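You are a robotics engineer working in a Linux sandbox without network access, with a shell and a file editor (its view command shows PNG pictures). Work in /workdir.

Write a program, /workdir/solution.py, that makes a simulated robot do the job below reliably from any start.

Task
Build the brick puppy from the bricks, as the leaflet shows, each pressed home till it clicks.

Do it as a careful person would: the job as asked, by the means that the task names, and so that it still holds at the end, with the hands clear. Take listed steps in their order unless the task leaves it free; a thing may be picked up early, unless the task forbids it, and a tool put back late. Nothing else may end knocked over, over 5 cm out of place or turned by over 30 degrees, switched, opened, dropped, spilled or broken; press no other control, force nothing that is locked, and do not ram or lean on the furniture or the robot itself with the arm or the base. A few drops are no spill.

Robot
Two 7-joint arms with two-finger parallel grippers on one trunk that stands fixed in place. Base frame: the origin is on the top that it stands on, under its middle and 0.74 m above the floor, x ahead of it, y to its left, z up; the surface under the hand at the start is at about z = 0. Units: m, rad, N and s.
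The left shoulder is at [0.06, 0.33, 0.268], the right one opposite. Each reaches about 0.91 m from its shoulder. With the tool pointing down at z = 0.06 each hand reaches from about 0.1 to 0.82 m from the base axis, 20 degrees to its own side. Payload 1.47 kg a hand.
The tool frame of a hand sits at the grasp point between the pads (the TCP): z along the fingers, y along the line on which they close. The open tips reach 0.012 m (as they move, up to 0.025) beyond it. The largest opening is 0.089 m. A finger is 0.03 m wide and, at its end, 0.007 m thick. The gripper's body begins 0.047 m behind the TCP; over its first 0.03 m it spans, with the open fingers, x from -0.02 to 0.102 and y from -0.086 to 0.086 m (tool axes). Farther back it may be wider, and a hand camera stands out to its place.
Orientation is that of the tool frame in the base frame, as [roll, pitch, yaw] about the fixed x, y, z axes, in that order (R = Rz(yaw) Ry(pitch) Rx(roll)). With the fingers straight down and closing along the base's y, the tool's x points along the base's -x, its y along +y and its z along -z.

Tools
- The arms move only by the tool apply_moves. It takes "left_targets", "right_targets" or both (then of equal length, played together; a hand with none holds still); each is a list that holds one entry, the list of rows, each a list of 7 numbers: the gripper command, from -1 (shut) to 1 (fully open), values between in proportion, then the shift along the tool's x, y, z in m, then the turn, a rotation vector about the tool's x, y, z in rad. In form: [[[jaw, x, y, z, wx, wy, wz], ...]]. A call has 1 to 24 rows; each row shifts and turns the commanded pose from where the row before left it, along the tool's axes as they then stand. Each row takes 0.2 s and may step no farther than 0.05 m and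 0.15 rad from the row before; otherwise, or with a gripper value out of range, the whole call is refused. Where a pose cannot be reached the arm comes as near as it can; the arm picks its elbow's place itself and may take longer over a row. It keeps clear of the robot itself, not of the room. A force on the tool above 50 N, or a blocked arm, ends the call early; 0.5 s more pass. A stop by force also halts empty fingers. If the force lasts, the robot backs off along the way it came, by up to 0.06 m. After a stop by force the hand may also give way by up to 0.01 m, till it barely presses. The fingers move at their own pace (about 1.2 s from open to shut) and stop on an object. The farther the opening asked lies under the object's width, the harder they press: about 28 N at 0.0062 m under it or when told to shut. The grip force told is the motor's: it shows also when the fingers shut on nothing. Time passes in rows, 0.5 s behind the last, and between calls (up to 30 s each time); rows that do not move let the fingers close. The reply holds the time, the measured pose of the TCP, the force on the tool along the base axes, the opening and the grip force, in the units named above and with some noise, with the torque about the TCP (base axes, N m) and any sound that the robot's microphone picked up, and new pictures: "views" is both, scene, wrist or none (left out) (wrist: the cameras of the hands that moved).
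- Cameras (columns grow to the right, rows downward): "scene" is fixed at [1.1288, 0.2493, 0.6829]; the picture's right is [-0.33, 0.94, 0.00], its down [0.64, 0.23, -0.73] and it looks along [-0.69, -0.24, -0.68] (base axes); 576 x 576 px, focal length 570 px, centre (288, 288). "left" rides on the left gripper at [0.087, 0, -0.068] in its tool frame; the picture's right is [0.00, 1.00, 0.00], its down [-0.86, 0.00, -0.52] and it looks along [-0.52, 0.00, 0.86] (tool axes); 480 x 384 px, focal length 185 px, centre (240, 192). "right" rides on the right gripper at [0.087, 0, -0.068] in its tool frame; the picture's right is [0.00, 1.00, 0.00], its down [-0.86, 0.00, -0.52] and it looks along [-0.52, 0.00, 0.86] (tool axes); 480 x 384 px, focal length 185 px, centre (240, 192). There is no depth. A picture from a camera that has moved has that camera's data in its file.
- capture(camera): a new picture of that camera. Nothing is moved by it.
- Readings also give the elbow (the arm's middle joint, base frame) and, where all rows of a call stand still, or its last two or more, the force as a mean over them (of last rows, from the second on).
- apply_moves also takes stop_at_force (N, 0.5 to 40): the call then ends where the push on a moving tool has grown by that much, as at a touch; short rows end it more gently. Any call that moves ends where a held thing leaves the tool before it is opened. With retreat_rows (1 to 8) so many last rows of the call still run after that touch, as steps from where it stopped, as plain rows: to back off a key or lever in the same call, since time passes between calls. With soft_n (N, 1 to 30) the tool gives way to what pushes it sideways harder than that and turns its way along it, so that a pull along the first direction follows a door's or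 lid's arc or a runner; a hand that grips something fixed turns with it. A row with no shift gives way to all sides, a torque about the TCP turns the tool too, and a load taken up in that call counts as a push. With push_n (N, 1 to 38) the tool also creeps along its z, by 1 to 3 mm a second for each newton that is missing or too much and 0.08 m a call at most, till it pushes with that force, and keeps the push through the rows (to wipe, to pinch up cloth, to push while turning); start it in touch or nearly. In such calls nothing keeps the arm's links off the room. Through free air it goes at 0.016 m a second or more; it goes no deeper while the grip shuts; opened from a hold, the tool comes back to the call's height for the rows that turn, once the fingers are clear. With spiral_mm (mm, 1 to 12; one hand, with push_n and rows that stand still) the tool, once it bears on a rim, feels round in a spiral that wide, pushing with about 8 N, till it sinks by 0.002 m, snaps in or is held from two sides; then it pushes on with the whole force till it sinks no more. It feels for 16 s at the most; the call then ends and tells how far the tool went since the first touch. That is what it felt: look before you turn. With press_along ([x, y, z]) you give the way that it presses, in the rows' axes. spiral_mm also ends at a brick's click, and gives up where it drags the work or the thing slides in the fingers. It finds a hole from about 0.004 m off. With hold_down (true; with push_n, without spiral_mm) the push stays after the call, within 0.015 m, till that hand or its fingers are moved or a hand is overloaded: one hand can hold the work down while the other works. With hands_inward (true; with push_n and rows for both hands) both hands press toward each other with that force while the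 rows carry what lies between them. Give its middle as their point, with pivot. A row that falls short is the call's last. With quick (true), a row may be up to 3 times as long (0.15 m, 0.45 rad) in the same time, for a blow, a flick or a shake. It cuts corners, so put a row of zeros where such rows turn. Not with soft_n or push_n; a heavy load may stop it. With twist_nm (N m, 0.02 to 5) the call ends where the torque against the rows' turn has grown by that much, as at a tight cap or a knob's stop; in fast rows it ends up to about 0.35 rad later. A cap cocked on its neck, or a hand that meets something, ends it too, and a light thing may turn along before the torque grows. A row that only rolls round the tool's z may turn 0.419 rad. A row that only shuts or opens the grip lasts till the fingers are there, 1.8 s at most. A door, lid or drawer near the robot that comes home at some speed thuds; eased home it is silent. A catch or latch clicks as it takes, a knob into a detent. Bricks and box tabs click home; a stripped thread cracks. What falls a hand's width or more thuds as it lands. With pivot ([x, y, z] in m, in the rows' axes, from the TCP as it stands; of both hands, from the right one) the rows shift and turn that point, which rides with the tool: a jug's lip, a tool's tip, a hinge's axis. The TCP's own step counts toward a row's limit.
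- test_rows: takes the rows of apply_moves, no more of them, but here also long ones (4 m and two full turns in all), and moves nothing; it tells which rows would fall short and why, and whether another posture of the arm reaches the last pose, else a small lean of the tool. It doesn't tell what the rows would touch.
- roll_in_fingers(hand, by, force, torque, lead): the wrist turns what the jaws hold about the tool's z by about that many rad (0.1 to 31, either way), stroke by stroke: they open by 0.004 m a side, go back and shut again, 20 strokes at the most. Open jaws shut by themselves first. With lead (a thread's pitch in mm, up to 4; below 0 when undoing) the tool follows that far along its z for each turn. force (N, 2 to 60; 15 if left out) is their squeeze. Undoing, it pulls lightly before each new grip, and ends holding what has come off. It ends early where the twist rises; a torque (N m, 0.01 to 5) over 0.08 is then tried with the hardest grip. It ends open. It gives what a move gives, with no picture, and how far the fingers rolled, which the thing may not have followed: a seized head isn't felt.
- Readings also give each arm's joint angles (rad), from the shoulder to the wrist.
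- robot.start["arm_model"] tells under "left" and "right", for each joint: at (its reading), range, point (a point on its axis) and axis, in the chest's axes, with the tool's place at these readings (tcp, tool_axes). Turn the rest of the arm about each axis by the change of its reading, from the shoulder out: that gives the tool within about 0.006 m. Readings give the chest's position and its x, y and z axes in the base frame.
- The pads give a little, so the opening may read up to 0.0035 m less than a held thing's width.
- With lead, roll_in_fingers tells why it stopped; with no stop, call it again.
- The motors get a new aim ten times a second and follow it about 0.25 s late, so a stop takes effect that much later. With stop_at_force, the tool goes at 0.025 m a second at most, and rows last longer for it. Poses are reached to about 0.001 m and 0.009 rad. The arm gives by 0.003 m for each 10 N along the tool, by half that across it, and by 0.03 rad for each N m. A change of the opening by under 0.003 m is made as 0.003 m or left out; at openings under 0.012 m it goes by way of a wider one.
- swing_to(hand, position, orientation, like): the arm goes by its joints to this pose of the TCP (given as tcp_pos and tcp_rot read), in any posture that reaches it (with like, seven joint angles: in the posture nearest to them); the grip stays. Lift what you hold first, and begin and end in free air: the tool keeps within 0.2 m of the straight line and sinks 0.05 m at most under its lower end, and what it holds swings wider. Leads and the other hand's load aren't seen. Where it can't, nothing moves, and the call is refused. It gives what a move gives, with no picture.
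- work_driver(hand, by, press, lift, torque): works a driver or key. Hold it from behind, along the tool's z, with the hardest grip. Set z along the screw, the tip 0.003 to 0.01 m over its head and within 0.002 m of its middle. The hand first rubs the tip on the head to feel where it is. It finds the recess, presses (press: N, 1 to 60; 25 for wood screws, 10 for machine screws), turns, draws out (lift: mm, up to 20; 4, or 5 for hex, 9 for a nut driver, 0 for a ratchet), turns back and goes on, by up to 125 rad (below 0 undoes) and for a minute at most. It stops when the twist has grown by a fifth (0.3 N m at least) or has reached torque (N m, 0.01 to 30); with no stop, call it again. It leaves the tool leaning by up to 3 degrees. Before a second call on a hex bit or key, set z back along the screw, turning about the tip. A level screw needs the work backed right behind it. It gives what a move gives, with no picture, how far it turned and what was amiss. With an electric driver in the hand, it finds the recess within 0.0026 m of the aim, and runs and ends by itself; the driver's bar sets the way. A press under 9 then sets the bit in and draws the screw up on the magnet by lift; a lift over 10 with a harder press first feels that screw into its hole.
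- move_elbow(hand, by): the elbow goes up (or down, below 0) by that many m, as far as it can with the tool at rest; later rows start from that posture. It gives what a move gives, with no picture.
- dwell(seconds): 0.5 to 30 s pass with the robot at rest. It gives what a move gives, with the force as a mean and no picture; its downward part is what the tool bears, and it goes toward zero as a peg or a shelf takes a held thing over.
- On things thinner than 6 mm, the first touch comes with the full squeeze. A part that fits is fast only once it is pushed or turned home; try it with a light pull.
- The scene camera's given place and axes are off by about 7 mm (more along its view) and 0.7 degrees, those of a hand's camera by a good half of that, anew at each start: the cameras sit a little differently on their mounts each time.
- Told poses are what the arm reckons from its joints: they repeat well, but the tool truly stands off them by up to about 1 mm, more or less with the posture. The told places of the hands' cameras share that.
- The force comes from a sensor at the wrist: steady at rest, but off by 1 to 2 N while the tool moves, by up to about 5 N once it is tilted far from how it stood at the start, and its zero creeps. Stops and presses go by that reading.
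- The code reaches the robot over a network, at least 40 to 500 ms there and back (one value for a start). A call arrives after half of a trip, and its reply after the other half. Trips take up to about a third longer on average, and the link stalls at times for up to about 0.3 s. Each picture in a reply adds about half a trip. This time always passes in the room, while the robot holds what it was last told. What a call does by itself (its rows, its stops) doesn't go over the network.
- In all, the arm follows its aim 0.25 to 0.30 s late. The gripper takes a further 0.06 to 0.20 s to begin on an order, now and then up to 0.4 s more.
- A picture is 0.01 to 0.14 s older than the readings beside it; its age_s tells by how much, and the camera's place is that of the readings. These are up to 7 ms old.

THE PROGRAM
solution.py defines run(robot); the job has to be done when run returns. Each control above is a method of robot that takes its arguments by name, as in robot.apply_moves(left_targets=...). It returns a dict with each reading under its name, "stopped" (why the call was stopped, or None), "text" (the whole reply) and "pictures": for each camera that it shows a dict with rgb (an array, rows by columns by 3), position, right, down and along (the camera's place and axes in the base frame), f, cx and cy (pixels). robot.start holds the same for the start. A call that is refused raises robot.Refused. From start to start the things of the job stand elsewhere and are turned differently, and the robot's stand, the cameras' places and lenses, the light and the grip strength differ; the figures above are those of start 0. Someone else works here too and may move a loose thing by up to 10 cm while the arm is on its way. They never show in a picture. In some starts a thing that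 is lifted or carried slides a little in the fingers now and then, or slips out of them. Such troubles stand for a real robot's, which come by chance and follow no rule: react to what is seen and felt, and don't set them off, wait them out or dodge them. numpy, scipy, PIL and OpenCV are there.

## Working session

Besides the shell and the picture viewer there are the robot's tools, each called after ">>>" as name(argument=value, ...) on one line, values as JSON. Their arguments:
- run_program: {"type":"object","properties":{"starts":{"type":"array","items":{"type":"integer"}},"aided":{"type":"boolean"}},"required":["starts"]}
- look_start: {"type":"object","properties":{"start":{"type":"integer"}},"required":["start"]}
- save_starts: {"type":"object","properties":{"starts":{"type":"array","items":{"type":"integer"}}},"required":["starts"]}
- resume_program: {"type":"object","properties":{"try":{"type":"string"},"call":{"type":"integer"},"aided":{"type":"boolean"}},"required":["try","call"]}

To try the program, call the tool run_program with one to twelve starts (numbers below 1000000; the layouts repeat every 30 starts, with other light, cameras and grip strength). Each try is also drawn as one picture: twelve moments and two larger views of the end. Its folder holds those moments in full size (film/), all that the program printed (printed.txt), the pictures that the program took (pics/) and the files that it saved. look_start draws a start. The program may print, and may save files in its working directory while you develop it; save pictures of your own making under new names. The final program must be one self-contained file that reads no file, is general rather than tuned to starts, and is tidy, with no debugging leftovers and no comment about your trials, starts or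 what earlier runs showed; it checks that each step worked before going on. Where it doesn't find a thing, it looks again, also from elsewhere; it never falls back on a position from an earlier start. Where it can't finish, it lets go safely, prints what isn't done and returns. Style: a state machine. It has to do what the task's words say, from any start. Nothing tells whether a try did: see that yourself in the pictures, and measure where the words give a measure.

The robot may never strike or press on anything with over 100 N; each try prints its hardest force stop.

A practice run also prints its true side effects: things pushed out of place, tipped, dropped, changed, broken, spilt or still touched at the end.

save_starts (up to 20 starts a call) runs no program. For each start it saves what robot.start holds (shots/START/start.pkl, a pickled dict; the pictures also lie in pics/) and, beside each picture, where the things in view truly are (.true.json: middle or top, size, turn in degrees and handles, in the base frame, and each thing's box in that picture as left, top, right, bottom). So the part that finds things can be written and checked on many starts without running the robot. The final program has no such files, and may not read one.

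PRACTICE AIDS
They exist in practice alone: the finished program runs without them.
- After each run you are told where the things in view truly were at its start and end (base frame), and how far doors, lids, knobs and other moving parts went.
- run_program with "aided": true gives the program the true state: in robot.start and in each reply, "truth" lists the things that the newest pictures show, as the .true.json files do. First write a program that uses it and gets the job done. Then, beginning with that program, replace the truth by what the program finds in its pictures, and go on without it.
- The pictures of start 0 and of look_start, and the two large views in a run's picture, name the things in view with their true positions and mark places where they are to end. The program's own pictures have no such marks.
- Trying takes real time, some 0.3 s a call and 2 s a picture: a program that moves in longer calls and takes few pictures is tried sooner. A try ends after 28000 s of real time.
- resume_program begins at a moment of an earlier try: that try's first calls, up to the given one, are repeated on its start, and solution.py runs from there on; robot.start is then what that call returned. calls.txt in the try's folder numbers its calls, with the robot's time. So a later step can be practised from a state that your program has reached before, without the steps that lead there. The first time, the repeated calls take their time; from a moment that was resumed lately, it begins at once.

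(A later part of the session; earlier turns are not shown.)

```bash
cd /workdir && cat src/c_room.py src/d_fit.py
```

```text
# ----------------------------------------------------------------------------------------------
# Pictures, and the room that they show
# ----------------------------------------------------------------------------------------------

TABLE_COLOUR = np.array([0.78, 1.0, 1.17], np.float32)
SHADOWS_DAMPED = np.eye(3) - 0.65 * np.outer(TABLE_COLOUR, TABLE_COLOUR) / (TABLE_COLOUR @ TABLE_COLOUR)
CAMERA_MOUNT = pose((0.0866, 0, -0.0677), rot(1, -0.5437) @ rot(2, QUARTER))
GRIPPER_ROW = 335
CELL = 0.005
GROUND = np.stack(np.meshgrid(np.arange(-0.9, 1.5, CELL), np.arange(-1.3, 1.3, CELL), [0.0],
                              indexing='ij'), axis=-1)[:, :, 0]


def entry(origins, directions, normals, offsets):
    """How far along each ray it enters a convex body (inf where it misses)."""
    rate = directions @ normals.T
    reach = (offsets - origins @ normals.T) / np.where(abs(rate) < 1e-9, 1e-9, rate)
    enters = np.where(rate <= -1e-9, reach, 0).max(-1)
    return np.where(enters < np.where(rate > -1e-9, reach, np.inf).min(-1), enters, np.inf)


def lookup(image, pixels, outside=0.0):
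    """The image at pixel places that may lie between pixels."""
    if not pixels.size:
        return np.zeros(pixels.shape[:-1] + image.shape[2:])
    places = pixels.reshape(-1, pixels.shape[-2], 2).astype(np.float32)
    values = cv2.remap(image.astype(np.float32, copy=False), places, None, cv2.INTER_LINEAR,
                       borderValue=(outside,) * 3)
    return values.reshape(pixels.shape[:-1] + image.shape[2:])


def faintest(light):
    """The least step in colour that counts as an edge, at this brightness."""
    return 0.015 + 0.06 * light


def sureness(response):
    return response ** 2 / (response ** 2 + 1)


def disc(radius):
    return cv2.getStructuringElement(cv2.MORPH_ELLIPSE, (2 * radius + 1,) * 2)


def grown(mask, radius):
    return cv2.dilate(mask.astype(np.uint8), disc(radius)) > 0


def patches(mask, least):
    """The connected parts of a mask that have so many pixels, the largest first."""
    count, labels, stats, _ = cv2.connectedComponentsWithStats(mask.astype(np.uint8))
    areas = stats[:, cv2.CC_STAT_AREA]
    return [labels == i for i in np.argsort(-areas) if i and areas[i] >= least]


def rectangle(points):
    """The smallest rectangle round points on the table: its pose (x along it) and half sizes."""
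    middle, size, degrees = cv2.minAreaRect(points[:, :2].astype(np.float32))
    yaw = np.radians(degrees) + (QUARTER if size[1] > size[0] else 0)
    return flat(*middle, yaw), np.array([max(size), min(size)]) / 2


def robot_balls(arms):
    """Balls that cover all of the robot."""
    balls = [arm.balls() for arm in arms]
    for start, end, radius in POLE_RODS + [rod for arm in arms for rod in column_rods(arm.chain.shoulder)]:
        count = int(norm(np.subtract(end, start)) / 0.03) + 2
        balls.append(np.linspace((*start, radius + 0.004), (*end, radius + 0.004), count))
    return np.vstack(balls + [np.linspace((-0.08, 0, 0.075, 0.032), (0.04, 0, 0.075, 0.032), 5)])


class View:
    """A picture, the camera that took it, and where in it the robot is in the way."""

    def __init__(self, picture, camera, trim, balls):
        self.camera, self.f = camera, picture['f']
        self.centre = np.array([picture['cx'], picture['cy']]) - 0.5
        axes = np.column_stack([picture['right'], picture['down'], picture['along']])
        self.told = pose(picture['position'], Rotation.from_matrix(axes).as_matrix())
        self.pose = self.told @ trim
        self.tool = self.told @ inverse(CAMERA_MOUNT)
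        self.shape = picture['rgb'].shape[:2]
        self.clear = ~self._covered(balls)
        self.colour = self._balanced(picture['rgb'].astype(np.float32))
        self.smooth = cv2.GaussianBlur(self.colour, (0, 0), 0.6)
        red, green, blue = np.moveaxis(self.smooth, -1, 0)
        self.blueness = (2 * blue - red - green) / (red + green + 0.2)
        self.table = (self.blueness > 0.1) & (self.blueness < 0.55) & (green > red) & (green > 0.2)
        self.green = green > 1.15 * np.maximum(red, blue) + 0.01
        self.foreign = np.maximum(np.interp(self.blueness, (0, 0.06, 0.2), (1, 0, -1)),
                                  np.interp(green, (0.12, 0.42), (1, -1))).astype(np.float32)

    @property
    def eye(self):
        return self.pose[:3, 3]

    def project(self, points):
        """The pixels at which points are seen; those behind the camera fall far outside."""
        local = (points - self.eye) @ self.pose[:3, :3]
        ahead = local[..., 2:] > 0.005
        return np.where(ahead, local[..., :2] / local[..., 2:].clip(0.005) * self.f + self.centre, -1e4)

    def rays(self, pixels=None):
        """The unit directions in which the pixels look; of the whole picture, if none are given."""
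        if pixels is None:
            pixels = np.stack(np.meshgrid(*map(np.arange, self.shape[::-1])), axis=-1)
        local = np.concatenate([(pixels - self.centre) / self.f, np.ones(pixels.shape[:-1] + (1,))], -1)
        return (local / norm(local)[..., None]) @ self.pose[:3, :3].T

    def on_level(self, pixels=None, height=0.0):
        """The points at this height that the pixels show."""
        rays = self.rays(pixels)
        return self.eye + rays * ((height - self.eye[2]) / rays[..., 2:].clip(max=-0.02))

    def _covered(self, balls):
        towards = balls[:, :3] - self.eye
        distance = norm(towards)
        outside = distance > balls[:, 3] + 0.01
        rims = np.sqrt(1 - (balls[outside, 3] / distance[outside]) ** 2)
        cosines = self.rays()[::2, ::2] @ (towards / distance[:, None])[outside].T
        covered = grown((cosines > rims).any(-1).repeat(2, 0).repeat(2, 1), 2)
        covered[GRIPPER_ROW:] = True
        return covered

    def _balanced(self, rgb):
        """The picture with its colour cast and brightness evened out by the table's colour."""
        red, green, blue = np.moveaxis(cv2.blur(rgb, (3, 3)), -1, 0) + 1
        bluish = self.clear & (blue > 1.15 * red) & (blue < 2 * red) & (blue > 0.95 * green) & (red > 30)
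        if bluish.sum() < 500:
            return rgb / rgb.mean()
        tint = (blue / red)[bluish]
        return rgb / np.median(rgb[bluish][tint >= np.median(tint)], axis=0) * TABLE_COLOUR


class Room:
    """The table, the walls beside it, the leaflet and whatever else stands on the table."""

    def __init__(self):
        self.table, self.leaflet, self.walls, self.clutter = None, None, [], []

    def on_table(self, points, inset=0.0):
        frame, half = self.table
        return np.all(abs(apply(inverse(frame), points)[..., :2]) < half - inset, axis=-1)

    def unhidden(self, view):
        """The pixels in which neither the robot nor the leaflet nor clutter hides the table."""
        bodies = [(frame, np.vstack([np.eye(3), -np.eye(3)]), np.tile(half, 2))
                  for frame, half in self.clutter]
        if self.leaflet is not None:
            back, up = LEAFLET_TOP / norm(LEAFLET_TOP)
            bodies.append((self.leaflet, np.array([X, -X, Y, Z, -Z, (0, -up, back)]),
                           np.array([LEAFLET_HALF_WIDTH] * 2 + [LEAFLET_DEPTH, LEAFLET_TOP[1], 0, 0])))
        rays, clear = view.rays(), view.clear
        for frame, normals, offsets in bodies:
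            hit = entry(apply(inverse(frame), view.eye), rays @ frame[:3, :3], normals, offsets + 0.006)
            clear = clear & np.isinf(hit)
        return clear

    def _votes(self, views):
        """For each cell of the ground, how many views show it, and how many show table there."""
        shown = tables = 0
        for view in views:
            pixels, clear = view.project(GROUND), self.unhidden(view)
            shown = shown + lookup(clear, pixels)
            tables = tables + lookup(clear & view.table, pixels)
        return shown, tables

    def _find_table(self, shown, tables, share):
        cells = (tables > 0.9) & (tables > share * shown)
        found = patches(cv2.morphologyEx(cells.astype(np.uint8), cv2.MORPH_OPEN, disc(3)), 4000)
        self.table = rectangle(GROUND[found[0]]) if found else None
        return bool(found)

    def _find_leaflet(self, shown, tables):
        """Looks for a long straight edge with table before it and none behind."""
        share = tables / (shown + 0.3)
        inside = self.on_table(GROUND, 0.01)
        before = np.where(inside & (shown > 0.5), share, 0.4)
        behind = np.where(inside, 1 - share, -1)
        best = 0.0
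        for yaw in yaw_of(self.table[0]) + np.radians(np.r_[-25:26, 155:206]):
            corner = flat(0, 0, yaw)
            reach = np.arange(-LEAFLET_HALF_WIDTH - 0.02, LEAFLET_HALF_WIDTH + 0.021, CELL)
            x, y = np.meshgrid(reach, reach, indexing='ij')
            along, back = np.moveaxis(apply(inverse(corner), np.stack([x, y, 0 * x], -1)), -1, 0)[:2]
            under = (abs(along) < LEAFLET_HALF_WIDTH) & (back > 0) & (back < 0.05)
            round_it = (abs(along) < LEAFLET_HALF_WIDTH + 0.02) & (back > -0.02) & (back < 0.02) & ~under
            score = sum(cv2.filter2D(image.astype(np.float32), -1, np.float32(kernel / kernel.sum()))
                        for image, kernel in ((behind, under), (before, round_it)))
            if score.max() > best:
                best, self.leaflet = score.max(), flat(*GROUND.reshape(-1, 3)[score.argmax(), :2], yaw)
        return best > 1.2

    def read(self, views):
        """Reads the room from views all round. Tells if the table and the leaflet were found."""
        self.__init__()
        votes = self._votes(views)
        if not (self._find_table(*votes, 0.25) and self._find_leaflet(*votes)):
            return False
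        shown, tables = self._votes(views)
        if not self._find_table(shown, tables, 0.5):
            return False
        frame, half = self.table
        along, across = frame[:2, 0], frame[:2, 1] * np.sign(frame[:2, 1] @ self.leaflet[:2, 1])
        self.walls = [(normal, normal @ frame[:2, 3] + reach) for normal, reach in
                      ((across, half[1]), (along, half[0] + 0.12), (-along, half[0] + 0.12))]
        return True


# ----------------------------------------------------------------------------------------------
# Fitting the parts' edges to pictures
# ----------------------------------------------------------------------------------------------

EDGE_SPACING = 0.002
STUD_POINTS = 16
EDGE_SPREAD = 1.8           # px; wide, since the errors of neighbouring points go together
FINE_REACHES = (3, 3, 2, 2, 1.5, 1.5)
OUTLINE_REACHES = (24, 16, 10, 6, 4)
OUTER, INNER, RIM = range(3)


@cache
def part_edges(part):
    """Points on the part's edges, with their directions and the two faces that meet there."""
    points, tangents, faces = [], [], []
    for i, j in combinations(range(len(part.faces)), 2):
        ends = part.corners[sorted(set(part.faces[i]) & set(part.faces[j]))]
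        if len(ends) == 2:
            count = round(norm(ends[1] - ends[0]) / EDGE_SPACING)
            points.append(np.linspace(*ends, count + 1)[1:-1])
            tangents += [(ends[1] - ends[0]) / count] * (count - 1)
            faces += [(i, j)] * (count - 1)
    return np.vstack(points), np.array(tangents), np.array(faces)


@cache
def stud_rims(part):
    """Points along the rims of the part's studs, with their directions."""
    axes = rot(2, np.arange(STUD_POINTS) * 2 * np.pi / STUD_POINTS) * RIM_RADIUS
    points = part.studs[:, None] + axes[:, :, 0] + STUD_HEIGHT * Z
    return points.reshape(-1, 3), np.tile(axes[:, :, 1] * 2 * np.pi / STUD_POINTS, (len(part.studs), 1))


def facing_edges(part, frame, eye):
    """The edge points that the part turns to the eye, with their directions and kinds."""
    eye = apply(inverse(frame), eye)
    points, tangents, faces = part_edges(part)
    facing = (part.normals @ eye > part.offsets)[faces].sum(1)
    rays = (eye - points) / norm(eye - points)[:, None]
    to_studs = part.studs + 0.001 * Z - points[:, None]
    ahead = np.sum(to_studs * rays[:, None], axis=-1).clip(0)
    seen = (facing > 0) & (norm(to_studs - ahead[..., None] * rays[:, None]) > STUD_RADIUS).all(1)
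    rims, turns = stud_rims(part)
    open_rims = np.full(len(rims), eye[2] > part.full_height + 0.2 * norm(eye))
    return (apply(frame, np.vstack([points[seen], rims[open_rims]])),
            np.vstack([tangents[seen], turns[open_rims]]) @ frame[:3, :3].T,
            np.r_[np.where(facing[seen] == 1, OUTER, INNER), np.full(open_rims.sum(), RIM)])


def hides(part, frame, eye, points, margin):
    """Which of the points the part, grown by the margin, hides from the eye."""
    eye, points = apply(inverse(frame), eye), apply(inverse(frame), points)
    return entry(eye, points - eye, part.normals, part.offsets + margin) < 1


class Edges:
    """The edge points that a view shows of some bodies (part, pose), in a frame that they share.

    frame: where that frame is thought to be; clear: the pixels that may be used;
    hiders: other bodies, with their poses in the base frame.
    """

    def __init__(self, view, frame, bodies, clear, hiders=()):
        self.view, self.image, eye = view, view.smooth, apply(inverse(frame), view.eye)
        found = [facing_edges(part, place, eye) for part, place in bodies]
        self.body = np.repeat(np.arange(len(bodies)), [len(points) for points, _, _ in found])
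        self.points, self.tangents, self.kind = map(np.concatenate, zip(*found))
        self.keep(lookup(clear, self.pixels(frame)) > 0.99)
        for part, place in hiders:
            self.keep(~hides(part, inverse(frame) @ place, eye, self.points, 0.002))
        for part, place in bodies:
            self.keep(~hides(part, place, eye, self.points, -0.0003))

    def keep(self, which):
        self.points, self.tangents = self.points[which], self.tangents[which]
        self.kind, self.body = self.kind[which], self.body[which]

    def outline(self, mask):
        """The first body's outer edges alone, to be matched with the border of a mask."""
        other = copy(self)
        other.image = cv2.GaussianBlur(np.float32(mask), (0, 0), 1.2)[..., None].repeat(3, -1)
        other.keep((self.body == 0) & (self.kind == OUTER))
        return other

    def pixels(self, frame):
        return self.view.project(apply(frame, self.points))

    def _responses(self, frame, reach):
        """How clear an edge, or a bright rim, lies across each point, at steps of half a pixel."""
        pixels = self.pixels(frame)
        along = self.view.project(apply(frame, self.points + self.tangents)) - pixels
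        lengths = norm(along).clip(1e-6)
        normals = along[:, ::-1] * [1, -1] / lengths[:, None]
        offsets = np.arange(-reach - 2, reach + 2.1, 0.5)
        colours = lookup(self.image, pixels[:, None] + offsets[:, None] * normals[:, None], np.nan)
        light = colours.mean(-1)
        steps = norm((colours[:, 4:-2] - colours[:, 2:-4]) @ SHADOWS_DAMPED)
        ridges = (light[:, 3:-3] - (light[:, :-6] + light[:, 6:]) / 2).clip(0)
        response = np.where(self.kind[:, None] == RIM, ridges, steps) / faintest(light.mean(1, keepdims=True))
        return pixels, normals, lengths, np.nan_to_num(response)

    def match(self, frame, reach):
        """The nearest clear edge across each point: its pixel, its normal and how sure it is."""
        pixels, normals, _, response = self._responses(frame, reach)
        before, here, after = response[:, :-2], response[:, 1:-1], response[:, 2:]
        offsets = np.arange(-reach, reach + 0.1, 0.5)
        merit = here * (here >= np.maximum(before, after)) * np.exp(-(offsets / reach) ** 2)
        best = np.arange(len(pixels)), merit.argmax(1)
        bend = (2 * here - before - after)[best].clip(1e-6)
        offset = offsets[best[1]] + (0.25 * (after - before)[best] / bend).clip(-0.25, 0.25)
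        return pixels + offset[:, None] * normals, normals, sureness(merit[best])

    def support(self, frame):
        """How well the picture bears out each point (0 to 1), and the px of edge that it stands for."""
        targets, normals, sure = self.match(frame, 2)
        miss = np.sum((targets - self.pixels(frame)) * normals, axis=1)
        return sure * np.exp(-(miss / 0.9) ** 2), self._responses(frame, 0)[2]

    def agreement(self, frame, *kinds):
        """The mean support of the points of these kinds."""
        support, lengths = self.support(frame)
        lengths = lengths * np.isin(self.kind, kinds)
        return support @ lengths / (lengths.sum() + 1)

    def merit(self, frame):
        """The length of edge that the picture bears out, less what chance would give."""
        support, lengths = self.support(frame)
        return (support - np.array([0.4, 0.15, 0.2])[self.kind]) @ lengths


def fit_edges(sightings, place, spreads, reaches=FINE_REACHES, start=0.0):
    """Finds the numbers for which the edges of the sightings lie best on those of their pictures.

    place(numbers) gives a pose for each sighting; the numbers keep near zero, by their spreads.
    """
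    spreads = np.asarray(spreads, float)
    numbers = np.zeros(len(spreads)) + start
    for reach in reaches:
        matches = [edges.match(frame, reach) for edges, frame in zip(sightings, place(numbers))]
        targets, normals, sure = map(np.concatenate, zip(*matches))

        def misses(numbers):
            pixels = [edges.pixels(frame) for edges, frame in zip(sightings, place(numbers))]
            return np.sum((np.vstack(pixels) - targets) * normals, axis=1)

        miss = misses(numbers)
        slopes = np.array([misses(numbers + nudge) - miss for nudge in np.diag(0.01 * spreads)]) / 0.01
        step = np.zeros(len(spreads))
        for _ in range(4):
            weights = sure / (EDGE_SPREAD * (1 + ((miss + step @ slopes) / (0.35 * reach)) ** 2)) ** 2
            step = -np.linalg.solve(slopes * weights @ slopes.T + np.eye(len(spreads)),
                                    slopes * weights @ miss + numbers / spreads)
        numbers = numbers + step * spreads
    return numbers


# ----------------------------------------------------------------------------------------------
# Finding parts without knowing where they are
# ----------------------------------------------------------------------------------------------

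# A colour is judged by log(red / green), log(green / blue) and log(red) of the warmest pixels and
# by log(red) of the darkest. Each has a mean and a spread. Glare draws the first three to GLARE.
COLOURS = {
    'white': ((0.06, 0.02, 0.33, -0.3), (0.04, 0.06, 0.2, 0.45)),
    'beige': ((0.15, 0.29, 0.33, -0.6), (0.04, 0.06, 0.2, 0.5)),
    'orange': ((0.75, 0.75, 0.3, -0.6), (0.14, 0.25, 0.2, 0.45)),
    'red': ((1.65, 0.08, 0.05, -0.55), (0.25, 0.07, 0.22, 0.45)),
    'brown': ((0.52, 0.42, -0.7, -1.6), (0.12, 0.15, 0.27, 0.6)),
    'black': ((0.04, 0.06, -1.85, -2.4), (0.05, 0.06, 0.45, 0.45)),
}
GLARE = np.array([(0.08, -0.02, 0.2), (0.04, 0.04, 0.35)])
TUMBLED_COST = 6


def silhouette(view, part, frame):
    pixels = view.project(apply(frame, part.hull))
    mask = np.zeros(view.shape, np.uint8)
    if pixels.min() > -5000:
        cv2.fillConvexPoly(mask, cv2.convexHull(np.int32(pixels * 16)), 1, shift=4)
    return mask > 0


def colour_costs(view, mask):
    """How badly each colour suits the pixels inside the mask."""
    pixels = view.smooth[~grown(~mask, 1)]
    if len(pixels) < 5:
        return dict.fromkeys(COLOURS, 0.0)
    warmth = pixels[:, 0] - pixels[:, 2]
    red, green, blue = np.log(pixels[warmth >= np.percentile(warmth, 60)].mean(0) + 0.05)
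    seen = red - green, green - blue, red, np.log(np.percentile(pixels[:, 0], 8) + 0.05)
    costs = []
    for glare in np.arange(0, 1, 0.15):
        colours = np.array(list(COLOURS.values()))
        colours[..., :3] += glare * (GLARE - colours[..., :3])
        misses = (seen - colours[:, 0]) / colours[:, 1]
        costs.append(4 * np.log1p(np.sum(misses ** 2, axis=1) / 6) + 2.5 * glare)
    return dict(zip(COLOURS, np.min(costs, axis=0)))


def share_seen(view, clear, part, frame):
    """The share of a part's edges that lie in the clear pixels of a view."""
    return lookup(clear, view.project(apply(frame, part_edges(part)[0]))).mean()


@cache
def rests(part):
    """The poses in which the part can lie on the table, the upright one first."""
    planes, found = ConvexHull(part.hull).equations, {}
    for *down, offset in sorted(planes, key=lambda plane: plane[2]):
        height = -offset - down @ part.middle
        if (planes @ np.r_[part.middle + height * np.array(down), 1]).max() < 1e-6:
            axes = Rotation.align_vectors([-Z], [down])[0].as_matrix()
            kind = np.round([1000 * height, 10 * down[2], down[1] * (part.top == 'slope')]) + 0
            found.setdefault(tuple(kind), pose(height * Z, axes) @ pose(-part.middle))
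    return list(found.values())


class Patch:
    """A square of a level surface, drawn from above as a view shows it.

    evidence: for each pixel, from -1 (bare surface) to 1 (covered by what is looked for).
    """

    def __init__(self, view, evidence, middle, half, cell):
        self.view, self.middle, self.cell = view, middle, cell
        steps = np.arange(-round(half / cell), round(half / cell) + 1) * cell
        pixels = view.project(middle + np.stack(np.meshgrid(steps, steps, [0]), axis=-1)[:, :, 0])
        colours = lookup(view.smooth, pixels)
        down, right = np.gradient(colours @ SHADOWS_DAMPED, axis=(0, 1))
        doubled = np.sum((right + 1j * down) ** 2, axis=-1) / (2 * faintest(colours.mean(-1))) ** 2
        doubled *= (lookup(~grown(~view.clear, 2), pixels) > 0.99) / (1 + abs(doubled))
        self.image = np.float32(np.dstack([lookup(evidence, pixels), doubled.real, doubled.imag]))

    def best_place(self, part, frame, edge_weight):
        """Slides the part, so turned, over the patch. Gives its best score and its pose there."""
        frame, eye = shifted(frame, self.middle), self.view.eye
        rays = apply(frame, part.hull) - eye
        cast = (eye + rays * (self.middle[2] - eye[2]) / rays[:, 2:] - self.middle)[:, :2] / self.cell
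        corner = np.floor(cast.min(0)) - 1
        polygon = cv2.approxPolyDP(cv2.convexHull(np.int32((cast - corner) * 16)), 8, True)[:, 0]
        kernel = np.zeros((*np.int32(cast.max(0) - corner + 3)[::-1], 3), np.float32)
        if max(kernel.shape) >= len(self.image):
            return -np.inf, frame
        cv2.fillConvexPoly(kernel, polygon, (1, 0, 0), shift=4)
        for a, b in zip(polygon, np.roll(polygon, 1, axis=0)):
            doubled = -edge_weight * np.exp(2j * np.arctan2(*(b - a)[::-1]))
            cv2.line(kernel, a.tolist(), b.tolist(), (0.5, doubled.real, doubled.imag), shift=4)
        _, score, _, at = cv2.minMaxLoc(cv2.matchTemplate(self.image, kernel, cv2.TM_CCORR))
        shift = (at - corner - len(self.image) // 2) * self.cell
        return score, shifted(frame, np.r_[shift * (1 - part.middle[2] / (eye[2] - self.middle[2])), 0])

    def best_places(self, part, rest, edge_weight, turn=np.radians(10)):
        """The scores and poses of the part, so lying, at the yaws that suit it best."""
        period = part.period if abs(rest[2, 2]) > 0.99 else 2 * np.pi
        tries = [self.best_place(part, flat(0, 0, yaw) @ rest, edge_weight)
                 for yaw in np.arange(0, period - 0.01, turn)]
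        scores = np.array([score for score, _ in tries])
        peaks = (scores >= np.roll(scores, 1)) & (scores >= np.roll(scores, -1)) & np.isfinite(scores)
        return [tries[i] for i in np.argsort(-scores) if peaks[i]][:4]


@dataclass(eq=False)
class Fit:
    """A part fitted to a picture."""
    part: Part
    pose: np.ndarray
    mask: np.ndarray
    merit: float
    outer: float            # the support of its outline


def fit_lying(view, part, frame, evidence, clear):
    """Fits a part that lies on a level surface near this pose."""
    middle = pose(apply(frame, part.middle))
    edges = Edges(view, middle, [(part, inverse(middle) @ frame)], clear)
    moved = middle @ flat(*fit_edges([edges], lambda x: [middle @ flat(*x)], (0.004, 0.004, 0.15), (3, 2, 2, 1.5)))
    frame = moved @ inverse(middle) @ frame
    mask = silhouette(view, part, frame)
    merit = edges.merit(moved) + evidence[mask].sum() * norm(middle[:3, 3] - view.eye) / view.f / 0.01
    return Fit(part, frame, mask, merit - TUMBLED_COST * (tilt_of(frame) > 0.1), edges.agreement(moved, OUTER))


def fit_blob(view, evidence, clear, blob, level, lyings):
    """For each of these ways of lying (part, rest) that may explain the blob, its best fit."""
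    ground = view.on_level(np.argwhere(blob)[:, ::-1], level + 0.008)
    middle = ground.mean(0) - 0.008 * Z
    patch = Patch(view, np.where(grown(blob, 4), evidence, evidence.clip(max=0)), middle,
                  min(norm(ground - middle).max(), 0.08) + 0.055, 0.002)
    places, fits = {}, {}
    for part, rest in lyings:
        key = part.shape, rest.tobytes()
        if key not in places:
            places[key] = patch.best_places(part, rest, 2.5)
    top = max((score for found in places.values() for score, _ in found), default=0)
    for part, rest in lyings:
        key = part.shape, rest.tobytes()
        if key not in fits:
            fits[key] = [fit_lying(view, part, frame, evidence, clear)
                         for score, frame in places[key] if score > 0.7 * top]
        if fits[key]:
            yield replace(max(fits[key], key=lambda fit: fit.merit), part=part)
```

```bash
cd /workdir && cat src/e_world.py
```

```text
# ----------------------------------------------------------------------------------------------
# What is known of the parts on the table
# ----------------------------------------------------------------------------------------------

NEAR = 0.3                  # from a camera, up to which its pictures tell a part's pose well
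COLOUR_WEIGHT = 4
# Spreads of shifts and turns: of the plate from look to look, of a camera on its mount, and of a
# part (in the tool's axes) as it is gripped, as it is held, and once it has slid in the fingers.
PLATE_SPREADS = np.array([0.003, 0.003, 0.0004, 0.0025, 0.0025, 0.03])
MOUNT_SPREADS = np.array([0.005, 0.005, 0.005, 0.008, 0.008, 0.008])
GRIPPED_SPREADS = np.array([0.002, 0.002, 0.0003, 0.005, 0.005, 0.03])
HELD_SPREADS = np.array([0.001, 0.001, 0.0001, 0.002, 0.003, 0.02])
SLID_SPREADS = np.array([0.003, 0.001, 0.003, 0.002, 0.1, 0.02])


@dataclass(eq=False)
class Piece:
    """A loose part, with the view that gave its pose."""
    part: Part
    pose: np.ndarray
    view: View = None
    doubt: float = np.inf                           # grows with the distance of that view
    scores: dict = field(default_factory=dict)      # for each kind of part that it may be


class World:
    """The room, the base plate with what is built on it, and the loose pieces."""

    def __init__(self, arms):
        self.arms, self.room = arms, Room()
        self.plate, self.plate_doubt, self.built, self.pieces = None, np.inf, [], []
        self.trims = {}

    def look(self, arm):
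        picture = arm.picture()
        return View(picture, arm.hand, self.trims.get(arm.hand, np.eye(4)), robot_balls(self.arms))

    def survey(self, views):
        if not self.room.read(views):
            return False
        for view in views:
            self.scan(view)
        return True

    # The plate and what is built on it

    def structure(self):
        """The bodies (part, pose) of the plate and the built parts, in the plate's frame."""
        return [(BASE, np.eye(4))] + [(step.part, step.place) for step in self.built]

    def placed_structure(self):
        return [] if self.plate is None else [(part, self.plate @ place) for part, place in self.structure()]

    def structure_height(self):
        return max(place[2, 3] + part.full_height for part, place in self.structure())

    def structure_boxes(self):
        return [part.box(frame) for part, frame in self.placed_structure()]

    def away_from_neighbour(self, step):
        """The direction away from a built part that the step's part comes to lie against, or zero."""
        def length(of):
            return of.part.half[int(of.yaw != 0)] / PITCH
        sides = [np.sign(step.column - other.column) for other in self.built if other.level == step.level
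                 and abs(step.column - other.column) < length(step) + length(other) + 0.5]
        return sum(sides) * self.plate[:3, 0]

    def _doubt(self, view, frame):
        return norm(frame[:3, 3] - view.eye) + NEAR * (view.camera not in self.trims)

    def _table_top(self, view):
        """The pixels that show the table, or what lies on it, steeply enough to be judged."""
        return (self.room.unhidden(view) & self.room.on_table(view.on_level(), 0.008)
                & (view.rays()[..., 2] < -0.35))

    def _fit_plate(self, view, clear, guess, hiders, rough):
        """Gives the plate's fitted pose and the merit of its edges, or None if it is not there."""
        edges = Edges(view, guess, self.structure(), clear, hiders)
        spreads = PLATE_SPREADS + MOUNT_SPREADS * (view.camera not in self.trims)
        numbers = 0.0
        if rough:
            numbers = fit_edges([edges.outline(view.green)], lambda x: [guess @ twist(x)], spreads, (8, 6, 4))
        frame = guess @ twist(fit_edges([edges], lambda x: [guess @ twist(x)], spreads, start=numbers))
        covered = silhouette(view, BASE, frame)
        wrong = np.sum(clear & ~grown(~covered, 3) & (view.blueness > 0.2) & (view.smooth[..., 1] > 0.5))
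        wrong += np.sum(clear & ~grown(covered, 3) & view.green)
        sharp = edges.agreement(frame, OUTER) > 0.25 and (
            edges.agreement(frame, RIM) > 0.15 or norm(frame[:3, 3] - view.eye) > NEAR)
        return (frame, edges.merit(frame)) if sharp and wrong < 0.02 * np.sum(clear & covered) else None

    def _search_plate(self, view, clear, hiders):
        """Fits the plate to whatever green the view shows."""
        ground = view.on_level(np.argwhere(clear & view.green)[:, ::-1], PLATE_HEIGHT)
        if np.sum(norm(ground - view.eye) ** 2) / view.f ** 2 < 0.002:
            return None
        patch = Patch(view, clear * (1.0 * view.green - view.table), np.median(ground, axis=0) * [1, 1, 0], 0.2, 0.003)
        guesses = [frame for _, place in patch.best_places(BASE, np.eye(4), 1.0, np.radians(3))[:1]
                   for frame in BASE.alike(place)]
        if guesses and not self.built:
            guesses = [min(guesses, key=lambda guess: norm(turn_between(guess, self.plate))
                           if self.plate is not None else 0)]
        fits = [self._fit_plate(view, clear, guess, hiders, True) for guess in guesses]
        return max(filter(None, fits), key=lambda fit: fit[1], default=None)

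    def find_plate(self, view, hiders=()):
        """Follows the plate, or finds it anew. Gives its pose as this view has it, or None."""
        clear = self._table_top(view)
        share = 0 if self.plate is None else share_seen(view, clear, BASE, self.plate)
        fit = share > 0.2 and self._fit_plate(view, clear, self.plate, hiders, False)
        fit = fit or self._search_plate(view, clear, hiders)
        if not fit:
            if share > 0.5 and view.table[clear & silhouette(view, BASE, self.plate)].mean() > 0.3:
                self.plate, self.plate_doubt = None, np.inf
            return None
        doubt = self._doubt(view, fit[0]) / min(1.0, 2 * share_seen(view, clear, BASE, fit[0]) + 0.01)
        if doubt < max(NEAR, self.plate_doubt) or (apart(fit[0], self.plate) > 0.05 * doubt and doubt < 1):
            self.plate, self.plate_doubt = flat(*fit[0][:2, 3], yaw_of(fit[0])), doubt
        return fit[0]

    def calibrate(self, hand, views):
        """Finds how the camera sits on its mount, from views of the plate from several sides."""
        if len(views) < 2:
            return False
        clears = [self._table_top(view) for view in views]
        sightings = [Edges(view, self.plate, self.structure(), clear) for view, clear in zip(views, clears)]

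        def place(x):
            return [view.told @ inverse(view.told @ twist(x[:6])) @ self.plate @ flat(*x[6:9] + own)
                    for view, own in zip(views, x[9:].reshape(-1, 3))]

        spreads = np.r_[MOUNT_SPREADS, 0.01, 0.01, 0.05, np.tile((0.0004, 0.0004, 0.002), len(views))]
        outlines = [edges.outline(edges.view.green) for edges in sightings]
        numbers = fit_edges(sightings, place, spreads, start=fit_edges(outlines, place, spreads, OUTLINE_REACHES))
        if min(edges.agreement(frame, RIM) for edges, frame in zip(sightings, place(numbers))) < 0.15:
            self.find_plate(views[-1])
            return False
        self.trims[hand] = twist(numbers[:6])
        self.plate, self.plate_doubt = self.plate @ flat(*numbers[6:9]), NEAR
        return True

    # Loose pieces

    def scan(self, view):
        """Notes what the view shows of the plate and the loose pieces."""
        self.find_plate(view)
        clear = self._table_top(view)
        for part, frame in self.placed_structure():
            clear &= ~grown(silhouette(view, part, frame), 2)
        evidence = view.foreign * (clear & ~grown(view.green, 1))
        pixel_areas = (norm(view.on_level() - view.eye) / view.f) ** 2
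        wanted = list(dict.fromkeys(step.part for step in LEAFLET_STEPS[len(self.built):]))
        blobs = patches(cv2.morphologyEx(np.uint8(evidence > 0), cv2.MORPH_OPEN, np.ones((2, 2))), 15)
        seen = []
        while blobs and wanted:
            blob = blobs.pop(0)
            if pixel_areas[blob].sum() < 0.0003:
                continue
            lyings = [(part, rests(part)[0]) for part in wanted]
            if norm(view.on_level(np.argwhere(blob).mean(0)[::-1]) - view.eye) < NEAR:
                lyings += [(wanted[0], rest) for rest in rests(wanted[0])[1:]]
            fits = sorted(fit_blob(view, evidence, clear, blob, 0.0, lyings), key=lambda fit: -fit.merit)
            if fits and fits[0].merit > 0 and fits[0].outer > 0.25 and np.sum(fits[0].mask & blob) > 10:
                seen.append(self._note(view, clear, fits, seen))
                evidence = evidence * ~grown(fits[0].mask, 1)
                blobs = patches(blob & ~grown(fits[0].mask, 2), 15) + blobs
        self.pieces = [piece for piece in self.pieces if piece in seen
                       or self._doubt(view, piece.pose) > max(1.2 * piece.doubt, 1.3 * NEAR)
                       or share_seen(view, clear, piece.part, piece.pose) < 0.8]

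    def _note(self, view, clear, fits, seen):
        """Adds these fits of one blob, the best first, to what is known of its piece."""
        best = fits[0]
        middle = pose(apply(best.part and best.pose, best.part.middle))
        share = share_seen(view, clear, best.part, best.pose)
        doubt = self._doubt(view, middle) / max(share, 0.01) ** 2
        piece = min((piece for piece in self.pieces if piece not in seen),
                    key=lambda piece: apart(piece.pose, middle), default=None)
        if piece is None or apart(piece.pose, middle) > 0.028:
            if share < 0.6:
                return None
            piece = Piece(best.part, best.pose)
            self.pieces.append(piece)
        colours = colour_costs(view, best.mask & clear)
        by_part = {fit.part: fit for fit in reversed(fits)}
        scores = {part: fit.merit - COLOUR_WEIGHT * colours[part.colour] for part, fit in by_part.items()}
        most = max(scores.values())
        for part in PARTS:
            score = max(scores.get(part, -np.inf) - most, -40) * min(1.0, NEAR / doubt) ** 2
            piece.scores[part] = 0.8 * piece.scores.get(part, 0.0) + score
        if doubt < max(NEAR, piece.doubt) or (share > 0.8 and apart(piece.pose, best.pose) > 0.04 * doubt):
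            piece.part = max(by_part, key=piece.scores.get)
            piece.pose, piece.view, piece.doubt = by_part[piece.part].pose, view, doubt
        return piece

    def expect(self, part, frame):
        """Notes a piece that was just set down."""
        scores = {kind: -20.0 * (kind is not part) for kind in PARTS}
        self.pieces.append(Piece(part, frame, doubt=NEAR, scores=scores))

    def likely_places(self, part, near):
        """Places to look at for a part, each with a height to look from."""
        alike = sorted((piece for piece in self.pieces if piece.scores.get(part, -99) > -40),
                       key=lambda piece: -piece.scores[part])
        grid = GROUND[::44, ::44].reshape(-1, 3)
        grid = grid[self.room.on_table(grid, 0.02) & (leaflet_gap(grid, self.room.leaflet) > 0)]
        grid = grid[np.argsort(norm(grid - near))]
        return [(near, 0.16)] + [(piece.pose[:3, 3], 0.11) for piece in alike] + [(place, 0.18) for place in grid]

    # The part in the fingers

    def _fit_in_hand(self, view, part, frame, spreads, starts=((0,) * 6,)):
        """Fits the part from each start. Gives the best fit, and its shift and turn in the tool's axes."""
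        middle = pose(apply(frame, part.middle), view.tool[:3, :3])
        clear = np.arange(view.shape[0])[:, None] < np.full(view.shape, GRIPPER_ROW)
        hiders = [body for body in self.placed_structure() if body[1][2, 3] + body[0].height > frame[2, 3] + 0.005]
        edges = Edges(view, middle, [(part, inverse(middle) @ frame)], clear, hiders)
        numbers = max((fit_edges([edges], lambda x: [middle @ twist(x)], spreads, start=start) for start in starts),
                      key=lambda x: edges.merit(middle @ twist(x)) - np.sum((x / spreads) ** 2) / 2)
        moved = middle @ twist(numbers)
        frame = moved @ inverse(middle) @ frame
        mask = silhouette(view, part, frame)
        for body in hiders:
            mask &= ~silhouette(view, *body)
        return Fit(part, frame, mask, edges.merit(moved), edges.agreement(moved, OUTER)), numbers

    def gripped(self, view, part, frame):
        """The pose in the tool frame of a part that is gripped but still lies there, or None."""
        starts = np.outer(np.arange(-0.006, 0.007, 0.003), np.eye(6)[0])
        fit = self._fit_in_hand(view, part, frame, GRIPPED_SPREADS, starts)[0]
        colours = colour_costs(view, fit.mask)
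        self.last = fit.outer, fit.merit, colours[part.colour] - min(colours.values())
        if fit.outer < 0.3 or colours[part.colour] > min(colours.values()) + 5:
            return None
        return inverse(view.tool) @ fit.pose

    def held(self, view, part, grip):
        """The pose in the tool frame of a part that was so held before, or None."""
        fit, numbers = self._fit_in_hand(view, part, view.tool @ grip, HELD_SPREADS)
        starts = [(x, 0, z, 0, pitch, 0) for x, z in ((0, 0), (0, 0.004), (0, 0.008), (-0.003, 0), (-0.006, 0))
                  for pitch in (0, 0.2, -0.2)]
        slid = self._fit_in_hand(view, part, view.tool @ grip, SLID_SPREADS, starts)[0]
        self.last = fit.outer, fit.merit, slid.merit - fit.merit, numbers[0] * 1000
        if abs(numbers[0]) > 0.001 or slid.merit > 1.15 * fit.merit + 10:
            fit = slid
        return inverse(view.tool) @ fit.pose if fit.outer > 0.2 else None

    def confirm(self, view, step):
        """Counts the step as built if the view shows its part in its place."""
        plate = self.plate is not None and self.find_plate(view, [(step.part, self.plate @ step.place)])
        if plate is None or plate is False:
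            return False
        fit, numbers = self._fit_in_hand(view, step.part, plate @ step.place, HELD_SPREADS)
        colours = colour_costs(view, fit.mask)
        self.last = fit.outer, fit.merit, colours[step.part.colour] - min(colours.values()), norm(numbers[:2]) * 1000
        if fit.outer < 0.2 or norm(numbers[:2]) > 0.0015 or colours[step.part.colour] > min(colours.values()) + 5:
            return False
        self.built.append(step)
        return True
```

```bash
cd /workdir && cat src/f_plan.py
```

```text
# ----------------------------------------------------------------------------------------------
# Choosing grips and ways
# ----------------------------------------------------------------------------------------------

LOOK_HEIGHT = 0.07          # over a grasp
CARRY_HEIGHT = 0.045        # over a place
LOOSE_HEIGHT = 0.026        # that loose parts may have
JAW_MARGIN = 0.014
LEANS = np.array([0, .25, -.25, .5, -.45, -.6, .7, .85, 1.0, 1.12])
SKEWS = (0, .15, -.15, .3, -.3, .45, -.45)
HEADINGS = np.arange(8) * np.pi / 4


def tip_height(part):
    """How far over the part's underside the finger tips stand: over the studs round it, if they can."""
    return {COLLAR: 0.0015, TILE: 0.0025}.get(part, 0.008)


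def tip_depth(opening, lean):
    """How far under the TCP the lowest corner of the fingers is."""
    return tip_reach(opening) * np.cos(lean) + FINGER_HALF_WIDTH * abs(np.sin(lean))


def grasp(part, frame, heading, lean=0.0):
    """The tool pose that takes a part lying on the table, and the part's width between the pads."""
    rotation = tool_rotation(heading, lean)
    corners = apply(frame, part.corners)
    width = np.ptp(corners @ rotation[:, 1])
    pad = np.array([-FINGER_HALF_WIDTH * np.clip(lean / 0.7, -1, 1), 0, tip_reach(width)])
    position = apply(frame, part.middle) - rotation @ pad
    position[2] = corners[:, 2].min() + tip_height(part) + tip_depth(width, lean)
    return pose(position, rotation), width


def building_grips(step):
    """The poses of the part in the tool frame with which it can be pressed on."""
    headings = (0, np.pi) if step.part.top == 'slope' else (0,)
    return [inverse(shifted(grasp(step.part, np.eye(4), heading)[0], step.grip_shift * X))
            for heading in headings]


def cheapest(choices):
    return min(filter(None, choices), key=lambda choice: choice.cost, default=None)


@dataclass(eq=False)
class Plan:
    """How a piece is taken. With a stopover it is only set down there, to be gripped anew."""
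    piece: Piece
    pick: Reach
    grip: np.ndarray        # the piece's pose in the tool frame
    width: float
    cost: float
    lean: float = 0.0
    stopover: Reach = None


class Planner:
    """Finds grips, places and ways for the arms in the world as it is known."""

    def __init__(self, arms, world):
        self.arms, self.world = arms, world
        self.shunned = []

    def other(self, arm):
        return self.arms[arm is self.arms[0]]

    def _reaches(self, space, goals, height):
        """Like Space.reaches; far postures cost more, and poses that have failed are passed over."""
        found = space.reaches(goals, height)
        for i, reach in enumerate(found):
            if reach:
                failures = sum(arm is space.arm and apart(tool, reach.goal) < 0.02 and
                               norm(turn_between(tool, reach.goal)) < 0.2 for arm, tool in self.shunned)
                reach.cost += 0.3 * norm((reach.joints - space.arm.joints) * JOINT_WEIGHTS) + 2 * failures
                found[i] = reach if failures < 2 else None
        return found

    def _among_pieces(self, arm, width, piece, squeeze):
        """The space for taking this piece; its loose neighbours may be nudged by squeeze."""
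        boxes = [other.part.box(other.pose) for other in self.world.pieces
                 if other is not piece and apart(other.pose, piece.pose) < 0.25]
        boxes = [(frame, half - squeeze) for frame, half in boxes] + self.world.structure_boxes()
        return Space(arm, self.world.room, tool_balls(min(width + JAW_MARGIN, WIDEST)), boxes)

    def put(self, arm, step, grip, plate_shift=(0, 0, 0)):
        """The best way to bring the part, so gripped, to its place in the puppy."""
        plate = shifted(self.world.plate, plate_shift)
        turns = (0,) if step.part.top == 'slope' else (0, np.pi)
        goals = [plate @ step.place @ flat(0, 0, turn) @ inverse(grip) for turn in turns]
        found = self._reaches(Space(arm, self.world.room, tool_balls(2 * PITCH + JAW_MARGIN)),
                              goals, CARRY_HEIGHT)
        for reach in filter(None, found):
            reach.cost += 8 * apart(reach.goal @ CAMERA_MOUNT, plate)
        return cheapest(found)

    def buildable(self, plate_shift=(0, 0, 0)):
        """Whether the places still to fill are all in reach."""
        return all(any(self.put(arm, step, grip, plate_shift)
                       for arm in self.arms for grip in building_grips(step))
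                   for step in LEAFLET_STEPS[len(self.world.built):])

    def plate_drag(self):
        """A pose with the shut fingers just over the plate, and a shift that brings it into reach."""
        world = self.world

        def crowding(shift):
            frame, half = BASE.box(shifted(world.plate, shift))
            return sum(max(0.0, 0.06 - box_gap(piece.pose[:3, 3], frame, half)) for piece in world.pieces)

        shifts = [rot(2, heading) @ X * length for heading in HEADINGS for length in (0.045, 0.07, 0.1, 0.14)]
        spots = [(x, y, BASE.full_height + tip_reach(0) + 0.008) for x in (-0.08, 0, 0.08) for y in (-0.04, 0, 0.04)]
        goals = [pose(spot, tool_rotation(heading)) for spot in apply(world.plate, spots) for heading in HEADINGS]
        for shift in sorted(shifts, key=lambda shift: norm(shift) + 3 * crowding(shift)):
            corners = apply(shifted(world.plate, shift), BASE.corners)
            if not (world.room.on_table(corners, 0.02).all() and leaflet_gap(corners, world.room.leaflet).min() > 0.03
                    and self.buildable(0.6 * shift) and self.buildable(shift)):
                continue
            touches = []
            for arm in self.arms:
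                starts = self._reaches(Space(arm, world.room, tool_balls(0), world.structure_boxes()),
                                       goals, world.structure_height() + 0.02)
                ends = Space(arm, world.room, tool_balls(0)).reaches([shifted(g, shift) for g in goals], 0.0)
                touches += [start for start, end in zip(starts, ends)
                            if start and end and abs(start.joints - end.joints).max() < 1]
            if touches:
                return min(touches, key=lambda touch: touch.cost + 30 * apart(touch.goal, world.plate)), shift
        return None, None

    def direct(self, piece, step, squeeze=0.0):
        """The best plan that takes the piece straight to its place."""
        if tilt_of(piece.pose) > 0.15:
            return None
        plans = []
        for arm in self.arms:
            space = self._among_pieces(arm, 2 * PITCH, piece, squeeze)
            for grip in building_grips(step):
                goals = [frame @ inverse(grip) for frame in piece.part.alike(piece.pose)]
                pick = cheapest(self._reaches(space, goals, LOOK_HEIGHT))
                put = pick and self.put(arm, step, grip)
                if put:
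                    plans.append(Plan(piece, pick, grip, 2 * PITCH, pick.cost + put.cost))
        return cheapest(plans)

    def _leaning_picks(self, piece, squeeze):
        """Ways to take a piece with a leaning hand, each with the lean that sets it down best."""
        tilt = tilt_of(piece.pose)
        axes = [sign * axis for axis in piece.pose[:3, :3].T if abs(axis[2]) < 0.2 for sign in (1, -1)]
        for arm in self.arms:
            for closing, skew in ((axis, skew) for axis in axes for skew in SKEWS):
                heading = np.arctan2(closing[1], closing[0]) - QUARTER + skew
                goals, widths = zip(*(grasp(piece.part, piece.pose, heading, lean) for lean in LEANS))
                if widths[0] > WIDEST - JAW_MARGIN:
                    continue
                space = self._among_pieces(arm, widths[0], piece, squeeze)
                for lean, pick in zip(LEANS, self._reaches(space, goals, LOOK_HEIGHT)):
                    if not pick:
                        continue
                    up = pick.goal[:3, :3].T @ piece.pose[:3, 2]
                    ends = np.r_[np.arctan2(up[0], -up[2]), -np.pi, np.pi].clip(LEANS.min(), LEANS.max())
                    tilts = np.arccos((up[0] * np.sin(ends) - up[2] * np.cos(ends)).clip(-1, 1))
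                    if tilts.min() < max(0.3, tilt - 1.4):
                        end = ends[tilts.argmin()]
                        cost = (pick.cost + 6 * abs(skew) + abs(lean) + abs(end) + 4 * tilts.min()
                                + 15 * widths[0])
                        yield Plan(piece, pick, inverse(pick.goal) @ piece.pose, widths[0], cost, lean), end

    def _free_spots(self, piece):
        """Clear places on the table in easy reach, the best first."""
        world, spots = self.world, GROUND[::6, ::6].reshape(-1, 3)
        spots = spots[world.room.on_table(spots, 0.08)]
        gaps = [norm(spots - other.pose[:3, 3]) - norm(other.part.half) for other in world.pieces
                if other is not piece]
        gaps += [box_gap(spots, *box) for box in world.structure_boxes() + world.room.clutter]
        gaps += [leaflet_gap(spots, world.room.leaflet) - 0.04, norm(spots) - 0.15]
        ranges = np.array([norm(spots - arm.chain.shoulder * [1, 1, 0]) for arm in self.arms])
        gap = np.min(gaps + [ranges.min(0) - 0.2], axis=0)
        cost = (norm(spots - piece.pose[:3, 3]) + 0.5 * norm(spots - world.plate[:3, 3])
                + 15 * (0.075 - gap).clip(0) + 5 * (ranges.min(0) - 0.58).clip(0))
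        chosen = []
        for i in np.argsort(cost):
            if gap[i] > 0.045 and all(norm(spots[i] - spot) > 0.07 for spot in chosen):
                chosen.append(spots[i])
        return chosen[:20]

    def stopover(self, plan, lean, step):
        """The best way to set the piece down with this lean, where it can be taken anew."""
        arm, part = plan.pick.arm, plan.piece.part
        space = self._among_pieces(arm, plan.width, plan.piece, 0.0)
        for spot in self._free_spots(plan.piece):
            space.boxes = space.boxes + [other.part.box(other.pose) for other in self.world.pieces if
                                         other is not plan.piece and norm(other.pose[:3, 3] - spot) < 0.2]
            goals = []
            for heading in HEADINGS:
                frame = pose(rotation=tool_rotation(heading, lean)) @ plan.grip
                low = min(apply(frame, part.corners)[:, 2].min(), -tip_depth(plan.width, lean) - 0.001)
                position = np.r_[(spot - apply(frame, part.middle))[:2], -low]
                goals.append(pose(position, tool_rotation(heading, lean)))
            for reach in sorted(filter(None, space.reaches(goals, CARRY_HEIGHT)), key=lambda r: r.cost + 0.3
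                                * norm((r.joints - plan.pick.joints) * JOINT_WEIGHTS))[:3]:
                lying = reach.goal @ plan.grip
                if tilt_of(lying) > 0.3 or self.direct(Piece(part, flat(*lying[:2, 3], yaw_of(lying))), step):
                    return reach
        return None

    def relay(self, piece, step, squeeze=0.0):
        """The best plan that brings the piece to a better place, or sets it on its feet."""
        for plan, lean in sorted(self._leaning_picks(piece, squeeze), key=lambda pair: pair[0].cost)[:8]:
            plan.stopover = self.stopover(plan, lean, step)
            if plan.stopover:
                return plan
        return None

    def fetch(self, step):
        """The best plan for any loose piece of the step's kind."""
        pieces = [piece for piece in self.world.pieces if piece.part is step.part]
        for squeeze in (0.0, 0.006):
            for way in (self.direct, self.relay):
                plan = cheapest([way(piece, step, squeeze) for piece in pieces])
                if plan:
                    return plan
        return None

    def open_space(self, arm, load=None, others=None):
        """The space for travelling, with a load (part, grip) or without."""
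        tool = np.vstack([tool_balls(arm.opening)] + ([part_balls(*load)] if load else []))
        return Space(arm, self.world.room, tool, self.world.structure_boxes(), LOOSE_HEIGHT, others)

    def viewpoint(self, point, height, arms=None, headings=HEADINGS):
        """The best pose from which a hand's camera looks down at the point."""
        for up, back in ((0, -0.04), (0, 0.02), (0.06, -0.03), (0.06, 0.06), (0.12, 0.14), (0.2, 0.26)):
            goals = [pose(point * [1, 1, 0] + (height + up) * Z - back * rot(2, heading) @ X,
                          tool_rotation(heading)) for heading in headings]
            best = cheapest([reach for arm in arms or self.arms
                             for reach in self._reaches(self.open_space(arm), goals, 0.0)])
            if best:
                return best
        return None

    def parkings(self, arm, swept):
        """Folded postures of this arm that are clear of the swept balls, the best first."""
        goals = [pose(arm.chain.shoulder + rot(2, bearing) @ (radius, 0, up), tool_rotation(bearing + turn))
                 for bearing in np.arange(-1.8, 1.0, 0.2) * arm.chain.mirror[1]
                 for radius, up in ((0.2, 0.08), (0.26, 0.08), (0.36, 0.08), (0.3, 0.18), (0.42, 0.16))
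                 for turn in (np.pi, QUARTER, -QUARTER)]
        found = list(filter(None, self._reaches(self.open_space(arm), goals, 0.0)))
        for reach in found:
            balls = arm.balls(reach.joints[None])[INNER_BALLS:]
            reach.cost += 40 * max(0.0, 0.2 - (ball_gap(balls[:, :3], swept) - balls[:, 3]).min())
        return [reach.joints for reach in sorted(found, key=lambda reach: reach.cost)[:6]]

    def _make_way(self, arm, swept, gap):
        """Parks the arm if it is nearer than this to the swept balls."""
        balls = arm.balls()[INNER_BALLS:]
        if (ball_gap(balls[:, :3], swept) - balls[:, 3]).min() < gap:
            for parking in self.parkings(arm, swept):
                way = self.open_space(arm, others=self.other(arm).balls()).route(arm.joints, parking)
                if way and all(arm.swing(posture) for posture in way):
                    break

    def travel(self, arm, joints, load=None):
        """Moves the arm to the posture; the other arm makes way first. Tells if it got there."""
        other = self.other(arm)
        for gap in (ARM_GAP + 0.04, 0.25):
            route = self.open_space(arm, load).route(arm.joints, joints)
            if route is None:
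                return False
            ends = [arm.joints] + route
            self._make_way(other, arm.balls(np.vstack([np.linspace(a, b, 8) for a, b in zip(ends, route)])), gap)
            route = self.open_space(arm, load, other.balls()).route(arm.joints, joints)
            if route and all(arm.swing(posture) for posture in route):
                return True
            if arm.stopped:
                break
        return False
```

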